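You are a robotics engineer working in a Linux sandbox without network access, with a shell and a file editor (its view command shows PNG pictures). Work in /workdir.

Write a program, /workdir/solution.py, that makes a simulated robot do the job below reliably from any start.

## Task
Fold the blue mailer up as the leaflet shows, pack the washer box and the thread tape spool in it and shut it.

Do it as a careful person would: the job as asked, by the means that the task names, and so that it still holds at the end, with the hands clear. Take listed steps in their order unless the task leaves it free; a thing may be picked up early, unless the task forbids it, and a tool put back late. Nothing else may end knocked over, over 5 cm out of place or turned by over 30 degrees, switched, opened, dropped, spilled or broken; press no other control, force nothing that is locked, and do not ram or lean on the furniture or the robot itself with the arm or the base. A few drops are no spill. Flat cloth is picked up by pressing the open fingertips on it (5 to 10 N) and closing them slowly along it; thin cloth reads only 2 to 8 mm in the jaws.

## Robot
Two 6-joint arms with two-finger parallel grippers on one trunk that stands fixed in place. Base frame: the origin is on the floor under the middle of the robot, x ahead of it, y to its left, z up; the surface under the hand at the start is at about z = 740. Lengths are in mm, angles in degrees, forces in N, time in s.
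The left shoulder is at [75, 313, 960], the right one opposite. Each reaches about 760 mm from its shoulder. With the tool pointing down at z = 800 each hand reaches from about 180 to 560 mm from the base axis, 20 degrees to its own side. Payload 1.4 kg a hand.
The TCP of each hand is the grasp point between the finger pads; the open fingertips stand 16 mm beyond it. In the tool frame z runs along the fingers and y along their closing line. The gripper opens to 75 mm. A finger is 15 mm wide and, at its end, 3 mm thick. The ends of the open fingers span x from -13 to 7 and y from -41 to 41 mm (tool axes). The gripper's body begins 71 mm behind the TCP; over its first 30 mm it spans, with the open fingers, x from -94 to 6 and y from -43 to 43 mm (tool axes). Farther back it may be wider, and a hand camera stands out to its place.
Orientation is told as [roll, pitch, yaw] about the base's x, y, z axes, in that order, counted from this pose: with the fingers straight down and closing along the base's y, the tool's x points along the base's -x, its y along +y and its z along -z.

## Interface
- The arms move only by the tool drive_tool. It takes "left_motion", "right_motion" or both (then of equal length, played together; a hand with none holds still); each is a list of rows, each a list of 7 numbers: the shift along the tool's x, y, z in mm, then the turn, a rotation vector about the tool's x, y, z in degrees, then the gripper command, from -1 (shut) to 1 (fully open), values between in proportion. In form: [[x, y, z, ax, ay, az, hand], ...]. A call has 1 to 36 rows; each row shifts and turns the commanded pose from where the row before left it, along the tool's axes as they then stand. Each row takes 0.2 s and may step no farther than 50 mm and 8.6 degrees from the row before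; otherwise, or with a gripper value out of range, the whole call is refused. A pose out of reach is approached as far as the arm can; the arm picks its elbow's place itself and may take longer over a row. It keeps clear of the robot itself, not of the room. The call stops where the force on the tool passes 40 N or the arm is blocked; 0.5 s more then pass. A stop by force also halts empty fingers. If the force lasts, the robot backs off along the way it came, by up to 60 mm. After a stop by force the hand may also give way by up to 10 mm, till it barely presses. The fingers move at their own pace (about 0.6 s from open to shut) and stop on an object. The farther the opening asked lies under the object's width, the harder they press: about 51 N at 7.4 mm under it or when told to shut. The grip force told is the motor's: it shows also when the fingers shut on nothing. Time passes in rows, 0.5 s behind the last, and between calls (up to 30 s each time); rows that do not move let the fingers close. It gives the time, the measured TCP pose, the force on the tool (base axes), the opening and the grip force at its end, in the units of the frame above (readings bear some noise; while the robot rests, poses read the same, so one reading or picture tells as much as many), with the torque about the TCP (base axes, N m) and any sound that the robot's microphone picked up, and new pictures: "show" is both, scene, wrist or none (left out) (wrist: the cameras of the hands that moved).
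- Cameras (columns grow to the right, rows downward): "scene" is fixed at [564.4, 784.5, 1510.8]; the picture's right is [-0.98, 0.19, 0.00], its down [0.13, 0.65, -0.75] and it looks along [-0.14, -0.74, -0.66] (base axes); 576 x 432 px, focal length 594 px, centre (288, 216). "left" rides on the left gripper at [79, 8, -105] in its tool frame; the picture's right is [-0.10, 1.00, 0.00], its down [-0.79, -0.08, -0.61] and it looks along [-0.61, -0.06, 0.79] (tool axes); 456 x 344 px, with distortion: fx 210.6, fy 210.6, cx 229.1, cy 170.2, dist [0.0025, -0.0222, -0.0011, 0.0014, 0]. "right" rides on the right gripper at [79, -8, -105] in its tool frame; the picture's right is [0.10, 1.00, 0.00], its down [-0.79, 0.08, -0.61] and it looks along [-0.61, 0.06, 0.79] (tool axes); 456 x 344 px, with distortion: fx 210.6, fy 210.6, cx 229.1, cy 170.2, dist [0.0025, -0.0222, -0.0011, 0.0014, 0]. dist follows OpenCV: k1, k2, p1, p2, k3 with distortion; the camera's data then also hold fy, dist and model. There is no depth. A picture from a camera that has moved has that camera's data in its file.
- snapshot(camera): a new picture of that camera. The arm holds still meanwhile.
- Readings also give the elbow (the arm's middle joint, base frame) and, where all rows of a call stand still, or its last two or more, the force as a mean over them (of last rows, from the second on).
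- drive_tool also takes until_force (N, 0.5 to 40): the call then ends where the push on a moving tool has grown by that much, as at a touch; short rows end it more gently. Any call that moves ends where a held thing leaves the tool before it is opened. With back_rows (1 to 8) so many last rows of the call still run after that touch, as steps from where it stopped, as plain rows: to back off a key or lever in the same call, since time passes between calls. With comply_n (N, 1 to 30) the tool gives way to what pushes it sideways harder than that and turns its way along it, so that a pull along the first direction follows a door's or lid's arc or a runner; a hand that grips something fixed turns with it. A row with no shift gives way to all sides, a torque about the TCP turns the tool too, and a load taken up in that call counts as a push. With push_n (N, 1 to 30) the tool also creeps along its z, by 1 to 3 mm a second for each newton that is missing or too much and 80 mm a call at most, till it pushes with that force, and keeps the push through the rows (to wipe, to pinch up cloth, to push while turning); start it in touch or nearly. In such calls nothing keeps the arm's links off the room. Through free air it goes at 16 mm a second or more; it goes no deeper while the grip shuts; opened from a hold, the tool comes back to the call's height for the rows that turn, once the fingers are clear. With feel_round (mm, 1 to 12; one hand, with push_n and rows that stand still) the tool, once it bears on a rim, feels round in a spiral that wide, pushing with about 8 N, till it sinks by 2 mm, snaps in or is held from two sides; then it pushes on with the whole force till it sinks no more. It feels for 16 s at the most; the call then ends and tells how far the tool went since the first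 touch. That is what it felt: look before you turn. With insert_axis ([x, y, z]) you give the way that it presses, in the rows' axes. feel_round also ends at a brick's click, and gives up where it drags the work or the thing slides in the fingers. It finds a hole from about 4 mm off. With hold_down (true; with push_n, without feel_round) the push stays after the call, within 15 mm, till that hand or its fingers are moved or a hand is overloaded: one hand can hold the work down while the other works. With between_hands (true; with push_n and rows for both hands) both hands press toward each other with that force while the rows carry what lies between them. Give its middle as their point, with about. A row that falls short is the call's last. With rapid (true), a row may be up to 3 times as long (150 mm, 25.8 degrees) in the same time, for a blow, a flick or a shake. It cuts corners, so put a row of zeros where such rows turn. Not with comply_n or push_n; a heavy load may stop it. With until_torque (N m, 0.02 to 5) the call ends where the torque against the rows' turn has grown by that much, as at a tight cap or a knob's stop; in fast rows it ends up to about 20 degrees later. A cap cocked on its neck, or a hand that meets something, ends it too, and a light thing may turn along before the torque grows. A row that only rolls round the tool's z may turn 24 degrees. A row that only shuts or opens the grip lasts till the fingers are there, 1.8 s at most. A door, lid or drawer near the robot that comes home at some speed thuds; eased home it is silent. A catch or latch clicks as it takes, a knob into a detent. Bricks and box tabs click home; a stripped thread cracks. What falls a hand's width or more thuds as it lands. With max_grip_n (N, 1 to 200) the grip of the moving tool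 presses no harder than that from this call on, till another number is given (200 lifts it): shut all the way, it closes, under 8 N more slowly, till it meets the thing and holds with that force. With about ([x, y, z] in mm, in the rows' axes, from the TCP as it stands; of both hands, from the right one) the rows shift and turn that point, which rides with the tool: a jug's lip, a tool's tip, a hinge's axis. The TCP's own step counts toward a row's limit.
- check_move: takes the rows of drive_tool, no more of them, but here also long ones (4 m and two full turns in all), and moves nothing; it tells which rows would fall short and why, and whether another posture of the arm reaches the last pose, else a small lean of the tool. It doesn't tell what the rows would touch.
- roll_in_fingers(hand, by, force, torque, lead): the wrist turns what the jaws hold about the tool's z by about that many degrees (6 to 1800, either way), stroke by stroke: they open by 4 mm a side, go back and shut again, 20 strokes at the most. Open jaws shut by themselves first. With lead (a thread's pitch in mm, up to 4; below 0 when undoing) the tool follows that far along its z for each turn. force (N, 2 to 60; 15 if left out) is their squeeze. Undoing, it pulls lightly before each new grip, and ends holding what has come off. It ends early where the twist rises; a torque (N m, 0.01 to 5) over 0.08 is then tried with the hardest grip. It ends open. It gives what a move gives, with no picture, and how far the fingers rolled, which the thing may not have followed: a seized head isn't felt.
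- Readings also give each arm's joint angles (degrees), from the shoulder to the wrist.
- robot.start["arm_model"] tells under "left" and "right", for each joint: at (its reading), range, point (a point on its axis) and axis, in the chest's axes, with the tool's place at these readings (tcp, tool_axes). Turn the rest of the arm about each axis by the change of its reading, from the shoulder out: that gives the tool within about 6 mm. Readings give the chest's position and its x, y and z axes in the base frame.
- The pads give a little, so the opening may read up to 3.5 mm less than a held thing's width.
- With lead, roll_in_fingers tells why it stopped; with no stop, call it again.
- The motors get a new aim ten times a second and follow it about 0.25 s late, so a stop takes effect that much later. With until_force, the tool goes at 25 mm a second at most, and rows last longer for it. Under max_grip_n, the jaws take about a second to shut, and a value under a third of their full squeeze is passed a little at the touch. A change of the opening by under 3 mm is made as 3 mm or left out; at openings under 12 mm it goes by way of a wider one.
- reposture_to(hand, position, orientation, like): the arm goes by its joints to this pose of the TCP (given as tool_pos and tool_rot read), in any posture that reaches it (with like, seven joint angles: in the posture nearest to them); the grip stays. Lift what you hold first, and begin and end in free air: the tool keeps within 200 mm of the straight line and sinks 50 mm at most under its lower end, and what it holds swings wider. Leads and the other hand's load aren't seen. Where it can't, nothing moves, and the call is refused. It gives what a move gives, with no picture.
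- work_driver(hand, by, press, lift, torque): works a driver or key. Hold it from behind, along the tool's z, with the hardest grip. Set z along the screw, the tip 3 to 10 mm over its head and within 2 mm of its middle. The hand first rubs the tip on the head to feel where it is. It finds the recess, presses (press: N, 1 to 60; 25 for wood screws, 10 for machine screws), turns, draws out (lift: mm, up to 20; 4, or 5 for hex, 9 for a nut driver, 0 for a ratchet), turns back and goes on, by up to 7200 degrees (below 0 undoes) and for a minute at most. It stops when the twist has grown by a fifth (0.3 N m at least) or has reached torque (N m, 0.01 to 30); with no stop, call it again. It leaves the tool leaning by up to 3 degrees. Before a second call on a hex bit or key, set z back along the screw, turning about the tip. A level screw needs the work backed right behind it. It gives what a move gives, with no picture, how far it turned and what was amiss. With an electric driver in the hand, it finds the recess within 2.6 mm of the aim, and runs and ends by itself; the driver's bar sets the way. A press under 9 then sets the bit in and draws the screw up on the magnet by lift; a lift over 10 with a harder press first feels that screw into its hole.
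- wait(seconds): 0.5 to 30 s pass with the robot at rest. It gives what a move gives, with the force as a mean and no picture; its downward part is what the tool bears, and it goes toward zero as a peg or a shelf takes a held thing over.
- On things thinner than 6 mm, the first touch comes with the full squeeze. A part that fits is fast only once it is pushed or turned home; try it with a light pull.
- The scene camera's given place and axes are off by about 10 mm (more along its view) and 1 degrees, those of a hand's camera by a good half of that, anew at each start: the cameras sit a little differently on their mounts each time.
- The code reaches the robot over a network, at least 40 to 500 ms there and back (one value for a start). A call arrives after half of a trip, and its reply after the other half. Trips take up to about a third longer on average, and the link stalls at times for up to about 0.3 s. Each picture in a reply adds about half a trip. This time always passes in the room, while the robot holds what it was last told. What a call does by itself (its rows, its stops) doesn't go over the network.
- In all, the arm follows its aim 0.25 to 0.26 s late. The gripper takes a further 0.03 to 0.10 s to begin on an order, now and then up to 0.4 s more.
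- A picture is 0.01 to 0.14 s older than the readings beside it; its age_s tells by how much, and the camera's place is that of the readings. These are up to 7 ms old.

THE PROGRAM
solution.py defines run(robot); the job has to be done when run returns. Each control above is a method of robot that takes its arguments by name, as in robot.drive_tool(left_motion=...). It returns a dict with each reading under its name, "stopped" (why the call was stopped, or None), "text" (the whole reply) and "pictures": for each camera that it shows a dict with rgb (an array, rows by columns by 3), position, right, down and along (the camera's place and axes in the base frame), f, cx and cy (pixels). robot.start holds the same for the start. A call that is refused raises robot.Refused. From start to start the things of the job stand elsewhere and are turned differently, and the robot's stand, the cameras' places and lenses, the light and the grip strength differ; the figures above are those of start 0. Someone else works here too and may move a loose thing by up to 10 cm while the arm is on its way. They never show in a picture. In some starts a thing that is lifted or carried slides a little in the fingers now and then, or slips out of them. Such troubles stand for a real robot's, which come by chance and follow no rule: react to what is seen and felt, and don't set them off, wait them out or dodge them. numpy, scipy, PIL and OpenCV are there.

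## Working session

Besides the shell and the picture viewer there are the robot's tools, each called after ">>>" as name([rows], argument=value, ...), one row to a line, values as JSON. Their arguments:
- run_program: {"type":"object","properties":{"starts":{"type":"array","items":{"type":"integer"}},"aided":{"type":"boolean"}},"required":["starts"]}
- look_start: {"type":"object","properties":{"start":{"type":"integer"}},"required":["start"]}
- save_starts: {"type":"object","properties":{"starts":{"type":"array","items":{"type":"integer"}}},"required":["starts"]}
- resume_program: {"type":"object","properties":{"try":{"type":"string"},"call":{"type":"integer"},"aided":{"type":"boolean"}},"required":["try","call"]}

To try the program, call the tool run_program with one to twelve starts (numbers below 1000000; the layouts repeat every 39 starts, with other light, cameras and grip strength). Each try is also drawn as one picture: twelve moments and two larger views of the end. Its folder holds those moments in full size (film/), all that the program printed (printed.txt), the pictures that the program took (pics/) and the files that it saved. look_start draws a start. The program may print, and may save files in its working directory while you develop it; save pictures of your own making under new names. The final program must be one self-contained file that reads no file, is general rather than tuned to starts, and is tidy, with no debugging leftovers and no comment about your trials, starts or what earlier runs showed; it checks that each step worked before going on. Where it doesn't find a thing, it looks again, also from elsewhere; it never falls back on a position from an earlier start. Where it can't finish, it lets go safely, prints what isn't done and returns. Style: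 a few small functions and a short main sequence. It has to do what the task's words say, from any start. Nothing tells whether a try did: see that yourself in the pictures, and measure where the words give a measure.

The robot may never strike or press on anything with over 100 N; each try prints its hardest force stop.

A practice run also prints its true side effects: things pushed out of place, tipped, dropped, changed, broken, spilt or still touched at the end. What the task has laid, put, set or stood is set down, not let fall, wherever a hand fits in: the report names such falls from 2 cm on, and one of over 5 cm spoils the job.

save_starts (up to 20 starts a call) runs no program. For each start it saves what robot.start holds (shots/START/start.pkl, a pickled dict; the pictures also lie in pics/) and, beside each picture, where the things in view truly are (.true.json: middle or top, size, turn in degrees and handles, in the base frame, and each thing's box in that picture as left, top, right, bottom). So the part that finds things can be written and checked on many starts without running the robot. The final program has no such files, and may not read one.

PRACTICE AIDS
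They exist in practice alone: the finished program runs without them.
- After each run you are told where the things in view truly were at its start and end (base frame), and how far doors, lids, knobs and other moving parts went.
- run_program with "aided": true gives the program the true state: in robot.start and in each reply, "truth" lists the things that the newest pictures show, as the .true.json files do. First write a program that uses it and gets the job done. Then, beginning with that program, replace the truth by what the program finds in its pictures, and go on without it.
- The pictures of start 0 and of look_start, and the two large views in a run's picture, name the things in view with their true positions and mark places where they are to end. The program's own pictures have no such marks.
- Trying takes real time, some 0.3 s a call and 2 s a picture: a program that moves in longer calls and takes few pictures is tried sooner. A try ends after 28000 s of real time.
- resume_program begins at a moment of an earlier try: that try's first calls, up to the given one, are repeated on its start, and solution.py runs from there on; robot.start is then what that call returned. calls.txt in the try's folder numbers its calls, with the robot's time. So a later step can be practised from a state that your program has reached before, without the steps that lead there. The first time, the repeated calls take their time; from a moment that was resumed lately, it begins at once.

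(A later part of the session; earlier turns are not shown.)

```bash
cd /workdir/src; cat core.py model.py
```

```text
"""Folds a flat mailer up, packs a washer box and a thread tape spool in it, and shuts it.

The hands' cameras find the mailer and the angles of its creases by painting a model of it over their pictures.
Card springs back, so each crease is bent well past square and kept there a while, with one hand holding the box.
STEPS, at the end, lists the job; a step that a look or the grip shows to have failed is tried again.
Lengths are in mm, angles in degrees, forces in N.
"""
import re
from contextlib import suppress
from copy import copy
from functools import cached_property
from itertools import product

import cv2
import numpy as np
from numpy.linalg import inv, norm
from scipy.spatial.transform import Rotation

TABLE = 740.0
UP = np.array([0, 0, 1.0])


# ---------------------------------------------------------------- geometry

def sin(degrees):
    return np.sin(np.radians(degrees))


def cos(degrees):
    return np.cos(np.radians(degrees))


def unit(v):
    return np.asarray(v, float) / norm(v)


def turn(axis, degrees):
    return cv2.Rodrigues(np.radians(degrees) * np.asarray(axis, float))[0]


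def rotvec(R):
    return Rotation.from_matrix(R).as_rotvec(degrees=True)


def frame(R=np.eye(3), p=(0, 0, 0)):
    T = np.eye(4)
    T[:3, :3], T[:3, 3] = R, p
    return T


def twist(v):
    """The frame shifted by v[:3] (mm) and turned by the rotation vector v[3:] (degrees)."""
    return frame(turn(v[3:], 1), v[:3])


def untwist(T):
    return np.r_[T[:3, 3], rotvec(T[:3, :3])]


def yawed(T, degrees):
    return T @ frame(turn(UP, degrees))


def hinge(point, axis, degrees):
    """The turn about an axis through this point."""
    R = turn(axis, degrees)
    return frame(R, point - R @ point)


def flat(x, y, yaw):
    """A frame that lies on the table."""
    return frame(turn(UP, yaw), [x, y, TABLE])


def place(T):
    """x, y and yaw of a frame."""
    return np.array([T[0, 3], T[1, 3], np.degrees(np.arctan2(T[1, 0], T[0, 0]))])


def apply(T, points):
    return np.asarray(points, float) @ T[:3, :3].T + T[:3, 3]


def tilted(angle):
    """The direction that leans from the vertical toward x by this angle."""
    return np.array([sin(angle), 0, cos(angle)])


def pointing(z, x):
    """The orientation with the fingers along z and the camera's side toward x."""
    z = unit(z)
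    x = unit(x - z * np.dot(x, z))
    return np.c_[x, np.cross(z, x), z]


# ---------------------------------------------------------------- arms
# A side, of the robot or of the mailer, is 1 (right) or -1 (left).

NAME = {1: "right", -1: "left"}
JOINT_RANGE = np.array([[-148, 173], [-88, 118], [2, 175], [-88, 88], [2, 178], [-118, 118]], float)
JOINT_STIFFNESS = np.radians([80, 80, 80, 10, 10, 10]) * 1000      # N mm per degree
JOINT_LAG = np.array([.2, .65, .6, .3, .3, .35])                   # degrees that friction holds a joint back
TIP = frame(p=[0, 0, 16])                                          # the fingertips' frame in the tool's


def shoulder(side):
    return np.array([60, -300 * side, 960.])


def forward(side, q):
    """The fingertip frame at the joint angles q, and its Jacobian (mm and radians per radian)."""
    chain = (([0, 0, side], q[0], [20, 0, 0]), ([0, 1, 0], q[1], [0, 0, 264]),
             ([0, 1, 0], q[2] - 90, [245, 0, 60]), ([0, 1, 0], q[3], [74, 0, 0]),
             ([0, 0, -side], q[4] - 90, [0, 0, 0]), ([side, 0, 0], q[5], [182.3, 0, -44]))
    R, p, axes, points = np.eye(3), shoulder(side), [], []
    for axis, angle, link in chain:
        axes.append(R @ axis)
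        points.append(p)
        R = R @ turn(axis, angle)
        p = p + R @ link
    return frame(R @ [[0, 0, 1], [0, 1, 0], [-1, 0, 0]], p), np.c_[np.cross(axes, p - np.array(points)), axes].T


def inverse(side, T, stretch=1):
    """The joint angles that put the fingertip frame at T, or near it if the elbow's cosine would exceed stretch."""
    w, fore = apply(T, [-44, 0, -182.3]) - shoulder(side), np.hypot(245, 60)
    heading = np.degrees(np.arctan2(w[1], w[0]))
    R = turn(UP, -heading) @ T[:3, :3]
    pitch = 90 - np.degrees(np.arctan2(R[0, 2], -R[2, 2]))
    swing = np.degrees(np.arcsin(R[1, 2]))
    R = (turn([0, 1, 0], pitch) @ turn(UP, swing)).T @ R
    r, z = np.hypot(w[0], w[1]) - 20 - 74 * cos(pitch), w[2] + 74 * sin(pitch)
    bend = np.arccos(np.clip((r * r + z * z - 264 ** 2 - fore ** 2) / (2 * 264 * fore), -1, stretch))
    lean = np.degrees(np.arctan2(r, z) - np.arctan2(fore * np.sin(bend), 264 + fore * np.cos(bend)))
    elbow = np.degrees(bend + np.arctan2(60, 245))
    return np.array([side * heading, lean, elbow, pitch - lean - elbow + 90, 90 - side * swing,
                     side * np.degrees(np.arctan2(R[2, 1], R[1, 1]))])


FINGER = np.array([[0, 2, 8, 16, 26, 36, 46, 56, 87],              # from the tip: distance, thickness, width
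                   [3, 3.4, 4.5, 5.9, 7.6, 11.6, 15.8, 20, 27], [10, 12, 18, 26, 35, 43, 52, 60, 78]]).T


def finger_parts(gap):
    """The fingers as convex sets of points in the fingertip frame."""
    sections = np.array([[[6, gap / 2, -d], [6, gap / 2 + thick, -d], [6 - wide, gap / 2 + d / 22, -d]]
                         for d, thick, wide in FINGER])
    return [sections[i:i + 2].reshape(-1, 3) * [1, s, 1] for i in range(len(FINGER) - 1) for s in (1, -1)]


BLOCKS = np.array([[[-94, -43, -117], [6, 43, -87]], [[-76, -30, -240], [-12, 30, -117]],      # palm, wrist, camera,
                   [[60, -18, -146], [100, 18, -110]], [[-20, -44, -16], [6, 44, 0]],          # open fingers
                   [[-45, -53, -46], [6, 53, -16]], [[-72, -60, -87], [6, 60, -46]]])
HAND = [np.array(list(product(*np.linspace(low, high, 3).T))) for low, high in BLOCKS[:3]]


def outside(points, low, high):
    """How far the nearest of these points lies outside a block."""
    return norm(points - np.clip(points, low, high), axis=1).min()


def trunk_gap(T):
    return outside(apply(T, np.vstack(HAND)), [-90, -430, 815], [150, 430, 895])


def joint_leeway(side, T):
    """How many degrees the arm keeps at T from its joints' ends and from a stretched elbow."""
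    q = inverse(side, T)
    return min(*(q - JOINT_RANGE[:, 0]), *(JOINT_RANGE[:, 1] - q), (q[2] - 22) / 2)


def leeway(side, T):
    return min(joint_leeway(side, T), trunk_gap(T) / 2 - 20)


def clearance(T, points):
    """How far the open hand at T keeps from these points."""
    return min(outside(apply(inv(T), points), *block) for block in BLOCKS)


def camera_frame(picture):
    return frame(np.c_[picture["right"], picture["down"], picture["along"]], picture["position"])


class Aim:
    """Where the fingertips are to be, how far open, and the force and torque (N mm) that they are to exert."""

    def __init__(self, pose, gap, load=np.zeros(6), pace=30):
        self.pose, self.gap, self.load, self.pace = pose, gap, load, pace

    def shifted(self, by, pace=35):
        return Aim(frame(p=by) @ self.pose, self.gap, pace=pace)

    def backed(self, distance, pace=35):
        return self.shifted(-distance * self.pose[:3, 2], pace)

    def opened(self, gap):
        return Aim(self.pose, gap, pace=self.pace)


def aim(F, point, wrist, camera, gap=0, other=None, force=(0, 0, 0), torque=(0, 0, 0), pace=20):
    """An aim told in the frame F, which may be mirrored, by the directions in which wrist and camera lie.
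    The point is between the fingertips or, given the direction of the other finger, at one of them."""
    A = F[:3, :3]
    R, point = pointing(-A @ wrist, A @ camera), apply(F, point)
    if other is not None:
        point = point + R[:, 1] * np.sign(R[:, 1] @ A @ other) * gap / 2
    return Aim(frame(R, point), gap, np.r_[A @ force, np.linalg.det(A) * A @ torque], pace)


class Arm:
    """Turns aims into rows, making up for the joints' misreading, friction and softness."""

    def __init__(self, side, reply):
        self.side, self.name, self.errors, self.lead, self.cast = side, NAME[side], np.zeros(15), np.zeros(6), .31
        self.read(reply)
        self.restart(min(self.opening, 75))
        self.mount = self.told_mount = inv(self.reading) @ camera_frame(reply["pictures"][self.name])

    def read(self, reply):
        R = Rotation.from_euler("xyz", reply[self.name + "_tool_rot"], degrees=True).as_matrix()
        self.reading = frame(R @ np.diag([-1, 1, -1]), reply[self.name + "_tool_pos"]) @ TIP
        self.q, self.opening = inverse(self.side, self.reading), reply[self.name + "_opening"]

    def restart(self, gap, lead=0):
        """Goes on from where the arm is, which is commanded to be so far ahead."""
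        self.command, self.wanted, self.aim = forward(self.side, self.q + lead)[0], self.q, Aim(self.pose(), gap)

    def stand(self):
        """How the whole arm truly stands off its place."""
        return frame(p=shoulder(self.side)) @ twist(self.errors[6:12]) @ frame(p=-shoulder(self.side))

    def pose(self, q=None):
        return self.stand() @ forward(self.side, (self.q if q is None else q) + self.errors[:6])[0]

    def joints(self, pose):
        q = inverse(self.side, inv(self.stand()) @ pose, cos(10)) - self.errors[:6]
        return np.clip(q, *(JOINT_RANGE + [1, -1]).T)

    def count(self, aim):
        """How many rows the way to this aim takes."""
        way = inv(self.pose(self.wanted)) @ aim.pose
        turned = max(norm(rotvec(way[:3, :3])), *abs(self.joints(aim.pose) - self.wanted)[4:])
        return int(max(norm(way[:3, 3]) / aim.pace, turned / min(7, aim.pace / 2),
                       norm(aim.load[:3] - self.aim.load[:3]) / 3)) + 1

    def rows(self, aim, count):
        """So many rows that lead the joints, the load and the gap evenly to this aim."""
        start, end = np.r_[self.wanted, self.aim.load, self.aim.gap], np.r_[self.joints(aim.pose), aim.load, aim.gap]
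        rows = []
        for q, load, gap in (np.split(v, [6, 12]) for v in np.linspace(start, end, count + 1)[1:]):
            self.lead = np.clip(self.lead + 4 * (q - self.wanted), -JOINT_LAG, JOINT_LAG)
            strain = forward(self.side, q)[1].T @ load / JOINT_STIFFNESS
            step = untwist(TIP @ inv(self.command) @ forward(self.side, q + self.lead + strain)[0] @ inv(TIP))
            step /= max(1, norm(step[:3]) / 49, norm(step[3:]) / 8.5)
            self.command, self.wanted = self.command @ inv(TIP) @ twist(step) @ TIP, q
            rows.append(np.r_[step, np.clip(gap / 37.5 - 1, -1, 1)].tolist())
        self.aim = aim
        return rows


# ---------------------------------------------------------------- the mailer
# Its frame lies under the middle of the floor panel, with x to the right and y toward the lid.
# A wall is 1 (back) or -1 (front).

THICK, HALF_WIDTH, HALF_DEPTH, HEIGHT, LID_DEPTH = 3.0, 88.2, 53.9, 58.0, 104.7
WALL = {1: "back", -1: "front"}


def mirrored(points):
    return [(-x, y) for x, y in points[::-1]]


def build_panels():
    """name -> (parent, point on the crease, crease axis, outline), in the flat blank's frame.
    The floor's own angle tells how far it is swung up from the table about the back crease."""
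    panels = {"floor": (None, (0, 53.9), (-1, 0), [(88.2, -53.9), (88.2, 53.9), (-88.2, 53.9), (-88.2, -53.9)])}
    across = {
        "front": ("floor", -53.9, [(0.1, -100.9), (5.5, -102.4), (9.5, -106.4), (11, -111.9), (85, -111.9),
                                   (85, -53.9)]),
        "back": ("floor", 53.9, [(85, 53.9), (85, 111.9)]),
        "lid": ("back", 111.9, [(77, 111.9), (77, 216.6)]),
        "flap": ("lid", 216.6, [(73, 216.6), (73, 244), (71, 254), (65.4, 262.4), (57, 268), (47, 270)]),
    }
    ear = [(85, 57.5), (131, 57.5), (134.6, 61), (134.6, 94), (110, 108), (85, 110)]
    sides = {
        "outer": ("floor", 88.2, [(88.2, -54.5), (146.2, -54.5), (146.2, 54.5), (88.2, 54.5)]),
        "top": ("outer", 146.2, [(146.2, -51), (153.2, -51), (153.2, 51), (146.2, 51)]),
        "inner": ("top", 153.2, [(153.2, -51), (208, -48), (208, 48), (153.2, 51)]),
        "front ear": ("front", 85, [(x, -y) for x, y in ear[::-1]]),
        "back ear": ("back", 85, ear),
        "wing": ("lid", 77, [(77, 114), (87, 117), (97, 123), (108, 133), (118, 146), (126, 160), (126, 193),
                             (77, 210)]),
    }
    for name, (parent, y, half) in across.items():
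        panels[name] = parent, (0, y), (np.sign(y), 0), half + mirrored(half)
    for side, (name, (parent, x, outline)) in product(NAME, sides.items()):
        panels[named(side, name)] = (named(side, parent) if parent in sides else parent, (side * x, 0),
                                     (0, -side), outline if side > 0 else mirrored(outline))
    return panels


def named(side, part):
    return f"{NAME[side]} {part}"


def panel_at(points):
    """Which panel, counted from 1, lies at these points of the flat blank."""
    i = np.clip(np.nan_to_num(points[..., :2]) * 2 + 600, 0, 1199).round().astype(int)
    return LAYOUT[i[..., 1], i[..., 0]]


def build_rims():
    """The panels' outlines in short pieces: each piece's panel, its two ends and its outward normal."""
    layout, pieces = np.zeros((1200, 1200), np.uint8), []
    for index, (*_, outline) in enumerate(PANELS.values()):
        corners = np.c_[outline, np.zeros(len(outline))]
        cv2.fillPoly(layout, [np.int32(corners[:, :2] * 2 + 600.5)], index + 1)
        for a, b in zip(corners, np.roll(corners, -1, 0)):
            line = np.linspace(a, b, int(norm(b - a) / 9) + 2)
            pieces += [(index, p, q, np.cross(unit(b - a), UP)) for p, q in zip(line, line[1:])]
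    return layout, *map(np.array, zip(*pieces))


PANELS = build_panels()
LAYOUT, RIM_PANEL, RIM_START, RIM_END, RIM_NORMAL = build_rims()
RIM_CORNERS = np.stack([RIM_START, RIM_END, RIM_END + THICK * UP, RIM_START + THICK * UP], 1)
RIM_IS_CUT = panel_at((RIM_START + RIM_END) / 2 + RIM_NORMAL) == 0


def panel_frames(angles):
    """Where each panel's flat coordinates lie in the mailer's frame, at these crease angles."""
    frames = {None: np.eye(4)}
    for name, (parent, point, axis, _) in PANELS.items():
        frames[name] = frames[parent] @ hinge([*point, THICK / 2], [*axis, 0], angles.get(name, 0))
    return np.array([frames[name] for name in PANELS])
```

```bash
cd /workdir/src; cat vision.py cell.py
```

```text
# ---------------------------------------------------------------- vision

def shrunk(image, factor):
    return cv2.resize(image, None, fx=1 / factor, fy=1 / factor, interpolation=cv2.INTER_AREA)


def grown(mask, by):
    disc = cv2.getStructuringElement(cv2.MORPH_ELLIPSE, (2 * by + 1, 2 * by + 1))
    return cv2.dilate(np.uint8(mask), disc) > 0


def regrown(mask, *amounts):
    """The mask grown, or shrunk where an amount is below zero, by each amount in turn."""
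    for by in amounts:
        mask = grown(mask, by) if by > 0 else ~grown(~mask, -by)
    return mask


class View:
    """A hand's picture, rid of distortion."""

    def __init__(self, arm, other, picture):
        self.arm, self.gap, self.other = arm, arm.opening, copy(other)
        self.q = inverse(arm.side, camera_frame(picture) @ inv(arm.told_mount))
        self.K = np.array([[picture["f"], 0, picture["cx"]], [0, picture["fy"], picture["cy"]], [0, 0, 1]])
        self.rgb = cv2.undistort(picture["rgb"], self.K, np.array(picture["dist"]))

    @cached_property
    def known(self):
        """The pixels that neither a hand nor the dark robot covers."""
        to_camera = inv(self.pose()) @ self.other.pose()
        hands = [apply(inv(self.arm.mount), part) for part in finger_parts(self.gap) + HAND[:1]]
        hands += [apply(to_camera, part) for part in finger_parts(self.other.opening) + HAND]
        dark = (self.rgb.max(2) < 60) & (self.tint(2, 0) < self.arm.cast - .25) & (self.tint(1, 0) < .2)
        hidden = (self.paint(hands) > 0) | (cv2.blur(np.float32(dark), (5, 5)) > .7) | ~self.rgb.any(2)
        return np.float32(~grown(hidden, 4))

    @cached_property
    def blue(self):
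        return self.matte(self.tint(2, 0) > self.arm.cast - .18)

    def tint(self, a, b):
        """By what share one colour channel outweighs another."""
        rgb = cv2.GaussianBlur(np.float32(self.rgb), (0, 0), .6)
        return (rgb[..., a] - rgb[..., b]) / (rgb[..., a] + rgb[..., b] + 6)

    def matte(self, mask):
        """The mask with soft edges, where the colour is a mixture of the colours on either side."""
        def around(core):
            core = np.float32(core)[..., None]
            return cv2.GaussianBlur(rgb * core, (0, 0), 1.5) / (cv2.GaussianBlur(core, (0, 0), 1.5)[..., None] + 1e-9)
        rgb = np.float32(self.rgb)
        inner, outer = around(mask), around(~grown(mask, 1) | ~mask & regrown(mask, 1, -2))
        share = ((rgb - outer) * (inner - outer)).sum(2) / (((inner - outer) ** 2).sum(2) + 1)
        return np.float32(np.where(grown(mask, 2) & grown(~mask, 1), np.clip(share, 0, 1), mask))

    def pose(self):
        return self.arm.pose(self.q) @ frame(turn(self.arm.errors[12:], 1)) @ self.arm.mount

    def pixels(self, points, zoom=1):
        """Where points in the camera's frame show."""
        rays = points[..., :2] / np.maximum(points[..., 2:], 8)
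        return (rays * self.K.diagonal()[:2] + self.K[:2, 2] + .5) * zoom - .5

    def canvas(self, zoom):
        return np.zeros(np.int32(np.array(self.rgb.shape[:2]) * zoom), np.uint8)

    def paint(self, solids, zoom=1):
        """The silhouette of convex sets of points in the camera's frame."""
        image = self.canvas(zoom)
        for solid in solids:
            if solid[:, 2].max() > 8:
                cv2.fillPoly(image, [cv2.convexHull(np.int32(self.pixels(solid, zoom) * 16))], 255, shift=4)
        return image

    def paint_mailer(self, frames, zoom=1):
        """Where panels, placed in the camera's frame, would show blue: on their faces, but not on cut edges."""
        own = frames[RIM_PANEL]
        corners = RIM_CORNERS @ own[:, :3, :3].transpose(0, 2, 1) + own[:, None, :3, 3]
        pixels, image = np.int32(self.pixels(corners, zoom) * 16), self.canvas(zoom)
        middles, back = corners.mean(1), inv(frames)
        ahead, facing = middles[:, 2] > 8, np.einsum("nij,nj,ni->n", own[:, :3, :3], RIM_NORMAL, middles) < 0
        for index in set(RIM_PANEL[ahead]):
            cv2.fillPoly(image, [pixels[RIM_PANEL == index, 3 if back[index, 2, 3] > THICK / 2 else 0]], 255, shift=4)
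        cuts = np.flatnonzero(RIM_IS_CUT & ahead & facing)
        rays, eye = middles[cuts] @ back[:, :3, :3].transpose(0, 2, 1), back[:, None, :3, 3]
        reach, panels = (THICK / 2 - eye[..., 2]) / (rays[..., 2] + 1e-9), np.arange(len(frames))[:, None]
        hides = (reach > 0) & (reach < .99) & (panel_at(eye + reach[..., None] * rays) == panels + 1)
        cv2.fillPoly(image, pixels[cuts[~(hides & (panels != RIM_PANEL[cuts])).any(0)]], 0, shift=4)
        return image

    def point_at(self, pixel, height):
        """The point at this height over the table that shows at this pixel."""
        camera = self.pose()
        ray = camera[:3, :3] @ inv(self.K) @ [*pixel, 1]
        return camera[:3, 3] + ray * (TABLE + height - camera[2, 3]) / min(ray[2], -.01)

    def from_above(self, image, height=0):
        """An image of this view as it maps onto the table's grid."""
        points = apply(inv(self.pose()), GRID + height * UP)
        mapped = cv2.remap(np.float32(image), np.float32(self.pixels(points)), None, cv2.INTER_LINEAR)
        return mapped * (points[..., 2] > 8)


def align(scenes, spread, step, blurs):
    """The parameters, expected within spread of zero, with which painted images match seen ones best, and the
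    information that the images give on them. A scene is a seen image, where it is known, a function that paints
    it and the parameters that this takes. A step moves the painted edges by about a pixel."""
    v, prior = np.zeros(len(spread)), np.diag(np.power(spread, -2.))
    for blur in blurs:
        information, pull = np.zeros_like(prior), -prior @ v
        for seen, known, paint, used in scenes:
            def painted(change=0):
                return shrunk(paint((v + change)[used], 4 / blur), 4) * weight / 255

            def soft(image):
                return cv2.GaussianBlur(image, (0, 0), 1).ravel()
            weight = shrunk(known, blur)
            miss = soft(shrunk(seen * known, blur) - painted())
            J = np.array([soft(painted(h) - painted(-h)) / h.sum() / 2 for h in np.diag(step)[used] * blur / 2])
            weighted = J * .5 * min(blur, 3) ** 3 / (1 + (miss / .35) ** 2) ** 2
            information[np.ix_(used, used)] += weighted @ J.T
            pull[used] += weighted @ miss
        v = v + np.linalg.solve(information + prior, pull)
    return v, information


def find_mount(views):
    """Where the camera truly sits on the hand, from the open fingers, which are dark in all these views."""
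    view, light = views[0], np.float32(np.max([v.rgb.max(2) for v in views], 0))
    parts, mount = finger_parts(view.gap)[:-2], view.arm.mount
    around, within = (f(cv2.blur(light, (2, 2)), np.ones((7, 7))) for f in (cv2.dilate, cv2.erode))
    dark = np.where(around - within > 60, np.clip((around - light) / (around - within + 1), 0, 1), light < 110)
    known = grown(view.paint([apply(inv(mount), part) for part in parts[:-4]]), 22)
    known[int(len(known) * .62):] = False

    def paint(v, zoom):
        return view.paint([apply(inv(mount @ twist(v)), part) for part in parts], zoom)
    v, _ = align([(np.float32(dark), np.float32(known), paint, range(6))], [5, 5, 5, .5, .5, .5],
                 [.7, .7, 1.5, .3, .3, .8], (8, 8, 8, 4, 4, 2, 2, 1, 1, 1))
    return mount @ twist(v)


def search_mailer(views, pose, likely, creases):
    """The mailer's rough pose, the rough angles of these creases and their mismatch, by ever smaller trials.
    It takes a clearly better match to bring a crease far from its likely angle."""
    scenes, angles = [(view, inv(view.pose()), shrunk(view.blue, 2), shrunk(view.known, 2)) for view in views], likely

    def mismatch(pose, angles):
        frames, doubt = pose @ panel_frames(angles), sum(min(abs(angles[c] - likely[c]) / 130, .3) for c in creases)
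        return (1 + doubt) * np.mean([(known * (seen - view.paint_mailer(to_camera @ frames, .5) / 255) ** 2).sum()
                                      for view, to_camera, seen, known in scenes])
    moves = np.vstack([np.zeros(3), np.eye(3), -np.eye(3)])
    for step in [40] * 5 + [20] * 5 + [10] * 4 + [5] * 3:
        poses = [pose @ twist(step * np.array([x, y, 0, 0, 0, yaw / 3])) for x, y, yaw in moves]
        pose = min(poses, key=lambda each: mismatch(each, angles) + step * (each is not poses[0]))
    for step, crease in product((40, 20, 10), creases):
        tries = [{**angles, crease: np.clip(angles[crease] + d * step, 0, 135)} for d in (0, -2, -1, 1, 2)]
        angles = min(tries, key=lambda each: mismatch(pose, each))
    return pose, angles, mismatch(pose, angles)


def agreement(view, painted, seen):
    """The share of the painted and the nearby seen pixels that coincide."""
    painted = painted > 127
    both, either = seen * painted, np.maximum(seen, painted) * grown(painted, 10)
    return (view.known * both).sum() / ((view.known * either).sum() + 20)


def fit_mailer(views, pose, angles, doubts):
    """The mailer's pose on the table and its crease angles, of which those in doubts may be off by so much."""
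    n = 3 + len(doubts)

    def state(v):
        return pose @ twist([*v[:2], 0, 0, 0, v[2]]), {**angles, **{c: angles[c] + d for c, d in zip(doubts, v[3:])}}

    def scene(index, view):
        def paint(v, zoom):
            placed, bent = state(v)
            return view.paint_mailer(twist(v[n:]) @ to_camera @ placed @ panel_frames(bent), zoom)
        to_camera = inv(view.pose())
        return view.blue, view.known, paint, np.r_[:n, n + 6 * index:n + 6 * index + 6]
    v, _ = align([scene(*each) for each in enumerate(views)],
                 [30, 30, 12, *doubts.values()] + [1, 1, 1, .25, .25, .25] * len(views),
                 [1.5, 1.5, .7] + [2] * len(doubts) + [1.5, 1.5, 3, .3, .3, .7] * len(views), (8, 8, 8, 4, 4, 2, 2, 1))
    return state(v)


def sight(view, pose):
    """The view, the flat blank's frame as the camera sees it, and the weight of that."""
    seen, frames = inv(view.pose()) @ pose, panel_frames({})
    scene = view.blue, view.known, lambda v, zoom: view.paint_mailer(seen @ twist(v) @ frames, zoom), range(6)
    v, information = align([scene], [20, 20, 10, 2.5, 2.5, 4], [1.2, 1.2, 1.5, .6, .6, .5],
                           (8, 8, 8, 8, 4, 4, 2, 2, 1, 1))
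    doubt = 1.5 * inv(information + 1e-4 * np.eye(6)) + np.diag([1, 1, 1, .2, .2, .2]) ** 2
    return view, seen @ twist(v), np.linalg.cholesky(inv(doubt)).T


ERROR_SPREAD = np.array([.4, 1, 1, 2, .8, 2.5, 3, 3, 3, .3, .7, .2, .3, .3, .3])      # joints, stand, camera's turn


def calibrate(arms, groups, poses):
    """Sets the arms' errors so that the sights of each group agree on where the blank lay, and gives these poses."""
    def misses(v):
        arms[1].errors, arms[-1].errors = v[:15], v[15:30]
        return np.ravel([weight @ untwist(inv(view.pose() @ seen) @ flat(*lay))
                         for group, lay in zip(groups, v[30:].reshape(-1, 3)) for view, seen, weight in group])
    v = np.concatenate([arms[1].errors, arms[-1].errors, *map(place, poses)])
    prior, miss = np.diag([*ERROR_SPREAD ** -2] * 2 + [1e-6] * (len(v) - 30)), misses(v)
    J = np.array([misses(v + h) - miss for h in np.eye(len(v)) / 10]) * 10
    for usual in (3000, 300, 100, 30, 20, 20, 20):
        weighted = J / np.repeat(1 + ((miss.reshape(-1, 6) ** 2).sum(1) / usual) ** 2, 6)
        v = v - np.linalg.solve(weighted @ J.T + prior, weighted @ miss + prior @ v)
        miss = misses(v)
    return [flat(*lay) for lay in v[30:].reshape(-1, 3)]


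# ---------------------------------------------------------------- the table, as a grid of cells

CELL = 4
GRID = np.dstack([*np.mgrid[60:860:CELL, -640:760:CELL], np.full((200, 350), TABLE)])


def mosaic(views, images, height=0):
    """The mean of these views' images on the table's grid, and where any of them knows the table."""
    weights = [v.from_above(v.known, height) / norm(GRID - v.pose()[:3, 3], axis=2) ** 4 for v in views]
    total = sum(weights)
    return sum(w * v.from_above(i, height) for w, v, i in zip(weights, views, images)) / (total + 1e-20), total > 0


def footprint(pose):
    """The cells that the flat blank covers at this pose."""
    return panel_at(apply(inv(pose), GRID)) > 0


def find_blank(views):
    """The rough pose of the flat blank, by its outline in the views' blue, or None."""
    blue, known = mosaic(views, [v.blue for v in views])
    around = np.dstack([*np.mgrid[-280:281:CELL, -280:281:CELL], np.zeros((141, 141))])
    best = (0, None)
    for yaw in range(-180, 180, 4):
        shape = np.float32(panel_at(around @ turn(UP, yaw)) > 0)
        score = cv2.filter2D(np.float32((2 * blue - 1) * known), -1, shape / shape.sum(), borderType=0)
        best = max(best, (score.max(), flat(*GRID.reshape(-1, 3)[score.argmax(), :2], yaw)), key=lambda b: b[0])
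    return best[1] if best[0] > .35 else None


def wood(view, ring):
    """How much each pixel looks like the table's top in this ring of cells, which is yellower than the floor."""
    _, green, blue = cv2.split(cv2.blur(np.float32(view.rgb), (3, 3)))
    yellow, tint = green - blue, view.tint(1, 2)
    seen = ring & (view.from_above(view.known) > .9) & (view.from_above(yellow) > 15)
    if seen.sum() < 400:
        return None
    level, hue = (np.percentile(view.from_above(image)[seen], 65) for image in (yellow, tint))
    return np.clip(yellow / level * 2.5 - 1.1, 0, 1) * (tint < hue + .08)


class Table:
    """The table's near edge, and how far each cell lies from any edge or large thing."""

    def __init__(self, views, blank):
        under = grown(footprint(blank), 3)
        tops = {view: top for view in views if (top := wood(view, grown(under, 25) & ~under)) is not None}
        bare, yellow = mosaic(tops, tops.values())[0] > .4, mosaic(views, [view.tint(1, 2) for view in views])[0]
        cloth = regrown(yellow > np.median(yellow[bare]) + .06, 4, -13, 11)
        free = regrown(under | bare, -2, 13, -11) & ~cloth
        self.room = CELL * cv2.distanceTransform(np.uint8(free), cv2.DIST_L2, 5)
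        for _ in range(2):
            top, known = mosaic(tops, tops.values())
            used = known & ~under & (norm(GRID - blank[:3, 3], axis=2) < 520)
            self.inward, self.edge = max(self.edges(GRID[used], top[used]), key=lambda edge: edge[0])[1:]
            tops = {view: top for view, top in tops.items() if self.depth(view.pose()[:3, 3]) > 0} or tops

    @staticmethod
    def edges(points, top):
        """For each direction, the sharpest step from no table to table along it."""
        for heading in range(-80, 81):
            inward = np.array([cos(heading), sin(heading), 0])
            bins = np.int32(np.clip(points @ inward / CELL, 0, 150))
            sums, counts = (np.convolve(np.bincount(bins, w, 151), np.ones(5), "valid") for w in (top, None))
            steps = (sums[5:] / (counts[5:] + 60) + (counts[:-5] - sums[:-5]) / (counts[:-5] + 60))[10:120]
            yield steps.max(), inward, (steps.argmax() + 15) * CELL

    def depth(self, points):
        """How far points lie within the near edge."""
        return np.asarray(points) @ self.inward - self.edge

    def room_at(self, points):
        cells = np.round((np.asarray(points)[..., :2] - GRID[0, 0, :2]) / CELL)
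        return self.room[tuple(np.int32(np.clip(cells, 0, np.array(self.room.shape) - 1)).T)]


# ---------------------------------------------------------------- the goods

class Good:
    """A thing to pack: its outline and height, the width at which it is gripped, by how much at least
    its hue differs from the mailer's, and which pixels of a view have its colour."""

    def __init__(self, name, outline, height, width, hue, shows):
        self.name, self.height, self.width, self.hue, self.shows = name, height, width, hue, shows
        self.solid, self.round = np.array([(x, y, z) for x, y in outline for z in (0, height)]), len(outline) > 9


GOODS = (Good("thread tape spool", [(26 * cos(a), 26 * sin(a)) for a in range(0, 360, 15)], 16, 52, .05,
              lambda view: (view.blue > .5) & (view.tint(2, 1) > .08)),
         Good("washer box", list(product((-32.5, 0, 32.5), (-22.5, 0, 22.5))), 18, 45, -.15,
              lambda view: (view.tint(1, 0) > .08) & (view.tint(1, 2) > 0)))


def fit_good(view, good, point, unknown):
    """How well the good's outline fits what stands out from the wood near this point, and its pose then."""
    def paint(pose, zoom=1):
        return view.paint([apply(inv(view.pose()) @ pose, good.solid)], zoom)
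    poses = [flat(*point[:2], yaw) for yaw in range(0, 180, 180 if good.round else 15)]
    near, warmth = grown(paint(poses[0]), 25) & ~unknown, view.tint(0, 2)
    cool = (warmth < np.percentile(warmth[near], 75) - .11) & ~unknown
    seen = view.matte(cool | regrown(cool * view.known, 6, -6))
    pose = max(poses, key=lambda each: agreement(view, paint(each), seen))
    scene = seen, view.known * ~unknown, lambda v, zoom: paint(pose @ twist([*v[:3], 0, 0, v[3]]), zoom), range(4)
    v, _ = align([scene], [15, 15, 2, .1 if good.round else 15], [1.5, 1.5, 1.5, 3], (4, 4, 4, 2, 2, 2, 1, 1))
    pose = pose @ twist([*v[:3], 0, 0, v[3]])
    return agreement(view, paint(pose), seen), pose


def find_good(views, good, table, frames):
    """The good's pose on the table, beside the mailer whose panels lie at these frames, or None."""
    blobs = []
    for view in views:
        mailer = grown(view.paint_mailer(inv(view.pose()) @ frames), 5)
        coloured = grown(good.shows(view) * view.known * ~mailer, 2)
        _, _, stats, middles = cv2.connectedComponentsWithStats(np.uint8(coloured))
        for area, middle in zip(stats[1:, 4], middles[1:]):
            point = view.point_at(middle, good.height - 4)
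            if 500 < area * (norm(point - view.pose()[:3, 3]) / view.K[0, 0]) ** 2 < 9000 and table.room_at(point) > 8:
                blobs.append((area, view, point, mailer))
    for _, view, point, mailer in sorted(blobs, key=lambda blob: -blob[0])[:8]:
        fit, pose = fit_good(view, good, point, mailer)
        if fit > .72:
            return flat(*place(pose))
    return None


def find_inside(views, good, box):
    """Where in the open box the good lies, in the box's frame, or None."""
    points, shares = apply(inv(box), GRID), []
    for view in views:
        hue = view.tint(2, 1)
        odd = (hue - np.median(hue[view.blue * view.known > .9])) / good.hue > 1
        within = view.from_above(odd, good.height + THICK) * (abs(points[..., :2]) < [70, 46]).all(2)
        shares.append(cv2.blur(within, (11, 11)))
    share = np.max(shares, 0)
    return points.reshape(-1, 3)[share.argmax()] if share.max() > .5 else None


# ---------------------------------------------------------------- the robot at work

class Trouble(Exception):
    """A step has gone wrong."""


def check(condition, otherwise):
    if not condition:
        raise Trouble(otherwise)


def sided(box, side):
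    """The mailer's frame, mirrored so that x points to this side."""
    return box @ np.diag([side, 1, 1, 1])


def home(box, side):
    """Where a hand waits beside the mailer, and sees all of it."""
    return aim(sided(box, side), [190, -50, 150], [.62, -.2, .75], [0, -1, 0], 75, pace=40)


class Cell:
    """The robot, and what it knows of the table and the things on it."""

    def __init__(self, robot):
        self.robot, self.arms = robot, {side: Arm(side, robot.start) for side in NAME}
        self.angles, self.goods, self.sights, self.lays = dict.fromkeys(PANELS, 0), {}, [], []
        self.clicked, self.tries, self.free_half = False, 0, 1
        self.box = self.table = self.bench = self.edge_pose = self.turning = self.holder = self.grip = self.held = None

    def listen(self, reply):
        self.clicked |= "click" in str(reply.get("heard"))
        return reply

    def take_in(self, reply):
        self.listen(reply)
        for arm in self.arms.values():
            arm.read(reply)
        if self.holder:
            self.box = flat(*place(self.arms[self.holder].pose() @ self.grip))

    def play(self, legs, options):
        """Drives the arms along legs, each an aim for either or both. Gives those left over if a call ends early."""
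        rows, owners, held = {side: [] for side in legs[0]}, [], {side: arm.aim for side, arm in self.arms.items()}
        for index, leg in enumerate(legs):
            owners += [index] * max(self.arms[side].count(each) for side, each in leg.items())
            for side, each in leg.items():
                rows[side] += self.arms[side].rows(each, owners.count(index))
        for first in range(0, len(owners), 36):
            motions = {NAME[side] + "_motion": each[first:first + 36] for side, each in rows.items()}
            reply = self.robot.drive_tool(**motions, **options)
            self.take_in(reply)
            stop, row = reply["stopped"], re.search(r"(?:stopped in|the arm can:) row (\d+)", reply["text"])
            if stop or row:
                legs = legs[owners[first + (int(row[1]) - 1 if row else 0)]:]
                legs = [{**held, **leg} for leg in legs] if stop else legs
                for side, each in legs[0].items():
                    self.arms[side].restart(each.gap)
                check(not stop or "left the tool" in stop, stop)
                near = all(norm(self.arms[side].pose() - each.pose) < 15 for side, each in legs[0].items())
                return legs[1:] if near and not stop else legs
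        return []

    def move(self, ways, **options):
        """Takes the hands through their lists of aims, in step with each other."""
        count = max(map(len, ways.values()))
        legs = [{side: way[min(i, len(way) - 1)] for side, way in ways.items()} for i in range(count)]
        for _ in range(7):
            legs, options = self.play(legs, options), {}
            if not legs:
                return
        raise Trouble("a hand can't get to its place")

    def go(self, side, *aims, **options):
        self.move({side: aims}, **options)

    def rest(self, ways):
        """Takes the hands along these ways to their waiting places."""
        self.move({side: [*way, home(self.bench, side)] for side, way in ways.items()})
        for side in ways:
            self.arms[side].restart(75, self.arms[side].lead)

    def wait(self, seconds):
        self.take_in(self.robot.wait(seconds=seconds))

    def hold(self, side):
        """From now on the mailer goes with this hand, or with none."""
        self.holder = side
        if side:
            self.grip, self.held = inv(self.arms[side].pose()) @ self.box, self.arms[side].aim

    def work(self, *aims):
        """Moves the free hand while the holding one bears up against its push."""
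        def braced(each):
            point, level = each.pose[:3, 3], each.load[:3] * [1, 1, 0]
            _, back, up = apply(inv(self.box), point)
            lever = self.box[:3, 1] * (back - HALF_DEPTH) * (up > 80)
            torque = np.cross(point - self.held.pose[:3, 3], level) + np.cross(lever, each.load[:3] - level)
            return Aim(self.held.pose, self.held.gap, self.held.load - np.r_[level, torque], each.pace)
        self.move({-self.holder: aims, self.holder: [braced(each) for each in aims]})

    def view(self, side):
        reply = self.listen(self.robot.snapshot(camera=NAME[side]))
        return View(self.arms[side], self.arms[-side], reply["pictures"][NAME[side]])

    def tour(self, F, stations):
        """Both hands' views from these stations, each a point and the directions of wrist and camera."""
        views = []
        for station in stations:
            self.move({side: [aim(F @ np.diag([side, 1, 1, 1]), *station, 75, pace=45)] for side in NAME})
            views += [self.view(side) for side in NAME]
        return views

    def see_blank(self, views):
        """Finds the flat blank in these views, and learns the arms' errors from all that has been seen of it."""
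        pose = search_mailer(views, self.box, {}, ())[0]
        self.sights.append([sight(view, pose) for view in views])
        self.lays = calibrate(self.arms, self.sights, self.lays + [pose])
        self.box, self.table = self.lays[-1], Table([view for view, *_ in self.sights[0]], self.lays[0])

    def look(self, *guesses):
        """Finds the mailer and its angles with the free hands' cameras, given likely angles of the worked creases."""
        views, worked = [self.view(side) for side in NAME if side != self.holder], guesses[0] if guesses else {}
        found = [search_mailer(views, self.box, {**self.angles, **guess}, worked) for guess in guesses or [{}]]
        pose, angles, _ = min(found, key=lambda each: each[2])
        doubts = {crease: 3 for crease in PANELS if crease != "floor"} | dict.fromkeys(worked, 15)
        self.box, self.angles = fit_mailer(views, pose, angles, doubts)
        self.hold(self.holder)
        return views
```

```bash
cd /workdir/src; sed -n 1,330p steps.py
```

```text
# ---------------------------------------------------------------- looking round

STANDS = [frame(p=shift) @ flat(0, 0, -90) for shift in ((0, 0, 0), (60, 120, 60), (90, -60, 60))]
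SURVEY = (([340, 350, 230], [0, -.2, 1], [1, -.2, 0]), ([140, 380, 230], [.25, -.2, 1], [1, -.2, 0]),
          ([260, 450, 220], [0, -.35, 1], [0, -1, 0]))
WORK_VIEWS = (([130, -40, 110], [.15, -.5, .85], [0, -1, 0]), ([135, 0, 150], [0, -.2, 1], [1, 0, 0]),
              ([190, 20, 120], [.55, .1, .83], [-1, 0, 0]), ([130, 0, 120], [.5, 0, .85], [1, 0, 0]),
              ([190, -50, 150], [.62, -.2, .75], [0, -1, 0]))


def survey(cell):
    """Finds the blank, the table and the goods, and chooses where to work."""
    views = []
    for stand in STANDS:
        views += cell.tour(stand, SURVEY)
        for arm in cell.arms.values():
            own = [view for view in views if view.arm is arm]
            tints = np.array([view.tint(2, 0) for view in own])
            arm.mount, arm.cast = find_mount(own), np.median([arm.cast, *tints[tints > .17]])
        if (blank := find_blank(views)) is not None:
            break
    check(blank is not None, "the blank isn't to be seen")
    cell.box = blank
    cell.see_blank(views)
    cell.goods = {good: find_good(views, good, cell.table, cell.box @ panel_frames({})) for good in GOODS}
    cell.bench, cell.edge_pose = choose_bench(cell.table), choose_edge_pose(cell.table)
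    cell.turning = choose_turning_place(cell.table, cell.box, cell.edge_pose)


def choose_bench(table):
    """The pose for folding: between the arms, well on the table, and with room for the right forearm."""
    def amiss(bench):
        rooms = table.depth(bench[:3, 3]), *table.room_at(apply(bench, [[70, 0, 0], [260, 130, 0]]))
        return abs(bench[1, 3]) + np.maximum(np.subtract([80, 60, 50], rooms), 0) @ [9, 9, 3]
    return min((flat(400, y, -90 + y / 10) for y in range(-160, 61, 4)), key=amiss)


def at_edge(table, x, yaw):
    """The blank's pose with its front wall over the table's edge, this far along the edge."""
    overhang = 22 + 28 * abs(table.inward[1])       # an edge that runs along the trunk leaves the hand less room
    out = table.depth(turn(UP, yaw) @ FRONT_RIM) + overhang
    return flat(*(x * np.cross(UP, table.inward) - out * table.inward)[:2], yaw)


def crowding(table, points):
    """About how many of these points lie on or beside something that stands on the table."""
    return np.sum(np.clip(1 - table.room_at(points) / 20, 0, 1) * (table.depth(points) > 35))


def choose_edge_pose(table):
    """The pose at the edge that leaves the arms the most leeway for swinging the floor up."""
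    def score(box):
        rim = apply(box, RIM_START)
        aims = [(-1, each) for each in swing_aims(box)] + [(1, hold_back_wall(box, height)) for height in (5, 60)]
        ease = min(15, *(joint_leeway(side, each.pose) for side, each in aims))
        gap = min(70, rim[RIM_START[:, 1] < 54, 0].min() - 110, *(trunk_gap(each.pose) for _, each in aims))
        return ease + gap / 3 - abs(place(box)[2] - square) / 10 - crowding(table, rim) / 3
    square = np.degrees(np.arctan2(-table.inward[0], table.inward[1]))
    return max((at_edge(table, x, square + d) for x in range(-100, 440, 20) for d in range(-28, 29, 4)), key=score)


# ---------------------------------------------------------------- sliding the blank

MIDDLE = frame(p=[0, 50, 0])
PRESS_POINTS = ((0, -60), (0, 20), (0, 100), (0, 210), (150, 0), (60, 165), (60, -50),
                (-150, 0), (-60, 165), (-60, -50))


def route(box, goal, turning):
    """The blank's poses after each stroke on its way to the goal. A wide turn is made at the turning place."""
    here, end, lays = place(box @ MIDDLE), place(goal @ MIDDLE), []
    while not lays or norm(way) > 1:
        way = end - here
        way[2] = (way[2] + 180) % 360 - 180
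        if abs(way[2]) > 30:
            way[:2] = turning[:2] - here[:2]
            way[2] *= norm(way[:2]) < 90
        here = here + way / max(1, norm(way[:2]) / 80, abs(way[2]) / 22)
        lays.append(flat(*here) @ inv(MIDDLE))
    return lays


def choose_turning_place(table, box, goal):
    """Where to turn the blank, so that it sweeps nothing away and doesn't hang far over the edge."""
    def cost(turning):
        lays = route(box, goal, turning)
        rims = np.vstack([apply(lay, RIM_START) for lay in lays])
        return len(lays) + crowding(table, rims) / 3 + np.sum(table.depth(rims) < -50) / 15
    middle, along = apply(goal, MIDDLE[:3, 3]), np.cross(UP, table.inward)
    places = [middle + x * along + y * table.inward for x in range(-200, 41, 40) for y in range(0, 101, 20)]
    return min(places, key=cost)


def press(side, point, height, force=(0, 0, 0), pace=25):
    """Closed fingertips over a point of the table, leaning back as far as the reach asks."""
    reach = (point - shoulder(side)) * [1, 1, 0]
    wrist = UP - unit(reach) * np.interp(norm(reach), [380, 650], [0, .8]) + [0, -.25 * side, 0]
    return aim(np.eye(4), point + height * UP, wrist, [-.3, -side, 0], force=force, pace=pace)


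def choose_press_points(table, box, target):
    """For each hand where a stroke starts and ends, allowing for slip: far apart, on the table and within reach."""
    def ease(side, ends):
        poses = [press(side, end, 5).pose for end in ends]
        return min(*(leeway(side, pose) for pose in poses), *(table.room_at(ends) - 25),
                   *(440 - table.depth(apply(pose, np.vstack(HAND))).max() for pose in poses))

    def score(pair):
        (right, _, right_ease), (left, _, left_ease) = pair
        gap = clearance(press(1, right[0], 5).pose, apply(press(-1, left[0], 5).pose, np.vstack(HAND)))
        gap = min(gap - 60, (left - right)[:, 1].min() - 70)
        return 30 * min(right_ease, left_ease, gap / 3, 10) + norm(left[0] - right[0])
    ends = [np.array([apply(pose, [*point, 0]) for pose in (box, target)]) for point in PRESS_POINTS]
    ends = [np.array([start, end + (end - start) * (.15 + 9 / max(norm(end - start), 6))]) for start, end in ends]
    options = [[(each, side, ease(side, each)) for each in ends] for side in NAME]
    return {side: each for each, side, _ in max(product(*options), key=score)}


def stroke(cell, target):
    """Presses on the blank with both hands and slides it toward the target."""
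    points, ways = choose_press_points(cell.table, cell.box, target), {}
    for side, (start, end) in points.items():
        pull = 3.5 * (end - start) / max(norm(end - start), 10) - 9 * UP
        ways[side] = [press(side, start, 70, pace=45), press(side, start, 8), press(side, start, 4, -9 * UP, 10),
                      press(side, start, 4, pull), press(side, end, 4, pull, 12), press(side, end, 5, pace=10),
                      press(side, end, 30, pace=15), press(side, end - [0, 70 * side, 0], 130, pace=40).opened(75)]
    cell.move(ways)
    cell.box = target
    cell.see_blank([cell.view(side) for side in NAME])


def lies_at_edge(cell):
    off = place(inv(cell.edge_pose) @ cell.box)
    out = cell.table.inward @ (apply(cell.box, FRONT_RIM) - apply(cell.edge_pose, FRONT_RIM))
    return abs(off[0]) < 20 and abs(off[2]) < 5 and abs(out) < 7


def slide_to_edge(cell):
    for _ in range(20):
        along = cell.edge_pose[:3, 3] @ np.cross(UP, cell.table.inward)
        cell.edge_pose = at_edge(cell.table, along, place(cell.edge_pose)[2])
        if lies_at_edge(cell):
            return
        stroke(cell, route(cell.box, cell.edge_pose, cell.turning)[0])
    raise Trouble("the blank doesn't slide to the table's edge")


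def measure_arms(cell):
    """Learns the arms' errors in the postures of the work."""
    cell.see_blank(cell.tour(cell.bench, WORK_VIEWS))


# ---------------------------------------------------------------- front and back wall

FRONT_RIM, SLOPE, SWING = np.array([-50, -112, 0]), 67, 104      # where the finger hooks, how steeply, how far


def walled(box, side, wall, angle):
    """A wall's frame: x along its crease toward this side, y into the box and z up the wall."""
    R = [[1, 0, 0], [0, -wall * sin(angle), wall * cos(angle)], [0, cos(angle), sin(angle)]]
    return sided(box, side) @ frame(R, [0, wall * HALF_DEPTH, 1.5])


def tipped(box, angle):
    """The mailer's frame with the floor swung up about the back crease."""
    return box @ panel_frames({"floor": angle})[0]


def hold_back_wall(box, height, force=0):
    back = np.interp(place(box)[2], [-115, -98], [.58, .44])
    return aim(box, [55, 84, height], [.56, back, .6], [1, 0, 0], force=[0, 0, -force])


def hook(box, angle, force=0):
    """The left hand's lower finger under the front wall, with the floor swung up by this angle."""
    def ray(a):
        return np.array([0, -cos(a), sin(a)])
    slope = np.interp(angle, [10, 45], [SLOPE, 60])
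    point = apply(tipped(np.eye(4), angle), FRONT_RIM) - 25 * ray(max(angle, slope))
    push = force * (ray(angle + 90) - ray(angle) * (angle < slope))
    return aim(box, point, ray(slope), [-1, 0, 0], 72, UP, push, pace=14)


def under_rim(box, raised=0):
    """The left hand's way down past the front wall's rim and under it, upright at first to keep off the trunk."""
    way = ((-12, 130, 80, 40), (-12, 30, 84, 35), (-10, 0, 83, 15), (-4, -13, 74, 10), (8, -26, SLOPE, 10))
    rim = apply(tipped(np.eye(4), raised), FRONT_RIM)
    return [aim(box, rim + [0, y, z], [0, -cos(slope), sin(slope)], [-1, 0, 0], 72, UP, pace=pace)
            for y, z, slope, pace in way]


def wall_load(F, height, press, torque):
    """The force and the torque of a pinch so high up a wall that presses the crease down and bends the wall inward."""
    down = F[:3, :3].T @ [0, 0, -press]
    return down, np.cross([0, 0, -height], down) - [torque, 0, 0]


def wall_grip(box, side, angle, gap=0, press=0, torque=0, tilt=38, pace=14):
    """A hand's pinch on the front wall."""
    F = walled(box, side, -1, angle)
    return aim(F, [44, 0, 34], tilted(tilt), [1, 0, 0], gap, None, *wall_load(F, 34, press, torque), pace)


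def front_grip(box, angle, gap=0, **loads):
    """The left hand's steeper pinch, which it keeps while the front wall turns a long way."""
    return wall_grip(box, -1, angle, gap, tilt=24, **loads)


def swing_aims(box):
    """The left hand's chief poses while it swings the floor up and lays it down again."""
    return [*under_rim(box)[1:], hook(box, 50), hook(box, SWING), front_grip(tipped(box, 57), 5), front_grip(box, 72)]


def pinches_card(cell, side):
    return 1 < cell.arms[side].opening < 7


def swing_floor(cell):
    """Creases the back wall: the right hand holds it down, and the left one swings the floor up over it.
    On its way back the left hand pinches the front wall."""
    raised = max(cell.angles["back"], 0)
    if raised < 8:
        slide_to_edge(cell)
    box, lifted = cell.box, hold_back_wall(cell.box, 15)
    cell.go(1, hold_back_wall(box, 12).shifted(110 * UP, 40), hold_back_wall(box, 30), hold_back_wall(box, 9),
            hold_back_wall(box, 5, 11))
    cell.go(-1, *under_rim(box, raised),
            *(hook(box, angle, .7 + angle / 130) for angle in np.linspace(raised + 10, SWING, 9)))
    cell.wait(3)
    cell.go(-1, hook(box, 85), hook(box, 65), *(front_grip(tipped(box, 57), 3, gap) for gap in (66, 20, 0, 0)))
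    cell.angles["floor"] = 57
    cell.rest({1: [hold_back_wall(box, 9), lifted, lifted.backed(60)]})


def catch_front(cell):
    """Pinches the front wall where it has been left standing."""
    floor = cell.angles["floor"]
    around = front_grip(tipped(cell.box, floor), max(cell.angles["front"], 57 - floor), 72)
    cell.go(-1, around.backed(60).shifted(50 * UP, 40), around.backed(45), around, around.opened(0), around.opened(0))


def bend_front(cell):
    """Lays the floor down by the pinched front wall, takes it to the bench and bends that wall well over."""
    box, turned = cell.box, yawed(cell.bench, 24)
    way, lower = untwist(inv(box) @ turned), [angle for angle in (45, 33, 20) if angle < cell.angles["floor"]]
    cell.go(-1, *(front_grip(tipped(box, angle), 72 - 1.2 * angle, press=1) for angle in lower),
            front_grip(box, 74, press=2, torque=110),
            *(front_grip(box @ twist(way * share), 85, press=2, torque=130) for share in np.linspace(0, 1, 5)),
            *(front_grip(turned, angle, press=1 + angle / 50, torque=2.1 * angle) for angle in (100, 115, 128, 140)))
    check(pinches_card(cell, -1), "the front wall has slipped from the fingers")
    cell.wait(11)
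    cell.box, cell.angles["floor"] = yawed(cell.bench, -10), 0
    cell.go(-1, front_grip(turned, 115, press=1, torque=100), front_grip(turned, 88, press=1),
            front_grip(cell.box, 88, press=1), front_grip(cell.box, 85))
    let_go(cell, -1)


def crease_front(cell):
    """Raises the front wall, and the back wall by half. After a mishap either the floor or the lid may lie flat."""
    if cell.tries:
        cell.look(*({"floor": floor, "back": back, "front": front} for floor, back, front in
                    ((0, 0, 0), (25, 25, 0), (50, 50, 0), (0, 45, 25), (0, 45, 60))))
    if cell.angles["floor"] < 40 and cell.angles["front"] < 20:
        swing_floor(cell)
    else:
        catch_front(cell)
    check(pinches_card(cell, -1), "the front wall wasn't caught")
    bend_front(cell)
    cell.look({"front": 81, "back": 45})
    check(cell.angles["front"] > 72, "the front wall doesn't stay up")


def let_go(cell, side, distance=70, gap=30):
    """Opens a hand and draws it back."""
    cell.hold(None)
    here = cell.arms[side].aim
    slack = Aim(here.pose, gap)
    cell.rest({side: [here.opened(here.gap), slack, slack.backed(distance), slack.backed(distance).shifted(40 * UP)]})


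def crease_back(cell):
    """Bends the back wall well over by its right ear."""
    def grip(angle, gap=0, torque=0, out=0, pace=14):
        F = walled(box, 1, 1, angle)
        load = wall_load(F, 33, torque / 108 + (torque > 0), torque)
        return aim(F, [104 + out, 0, 33 + out / 4], tilted(30), [-1, 0, 0], gap, None, *load, pace)
    box, rest = cell.box, cell.angles["back"]
    first = max(rest, 47) + 10
    cell.go(1, grip(80, 45, out=90, pace=40), grip(first, 45, out=45, pace=30), grip(first, 45, pace=20),
            grip(first), grip(first))
    check(pinches_card(cell, 1), "the back wall wasn't caught")
    cell.go(1, *(grip(angle, torque=4 * (angle - max(rest, angle / 2))) for angle in np.linspace(first + 15, 140, 5)))
    cell.wait(11)
    cell.rest({1: [grip(110, torque=100), grip(84), grip(84, 30), grip(84, 30, out=45, pace=30),
                   grip(84, 30, out=90, pace=40)]})
    cell.look({"back": 78})
    check(cell.angles["back"] > 68, "the back wall doesn't stay up")


def take_front_wall(cell, side):
    """One hand takes the box by its front wall and holds it at the bench."""
    if cell.holder == side:
        return
    if cell.holder:
        let_go(cell, cell.holder)
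        cell.look()
    around = wall_grip(cell.box, side, cell.angles["front"], 36, pace=20)
    cell.go(side, around.backed(70).shifted(50 * UP, 40), around.backed(45), around, around.opened(0),
            wall_grip(cell.box, side, 88, press=1), wall_grip(cell.bench, side, 88, press=2))
    check(pinches_card(cell, side), "the front wall wasn't caught")
    cell.box, cell.angles["front"] = cell.bench, 88
    cell.hold(side)
    cell.look()


def back_to_bench(cell):
    """Slides the box back if it has wandered from the bench."""
    off = place(inv(cell.bench) @ cell.box)
    if norm(off[:2]) > 25 or abs(off[2]) > 8:
        take_front_wall(cell, -1)
        let_go(cell, -1)
        cell.look()


# ---------------------------------------------------------------- ears and sides

def fold_ear(cell, side, wall):
    """Pokes an ear far inward, so that it springs back to square. At first its wall comes along."""
```

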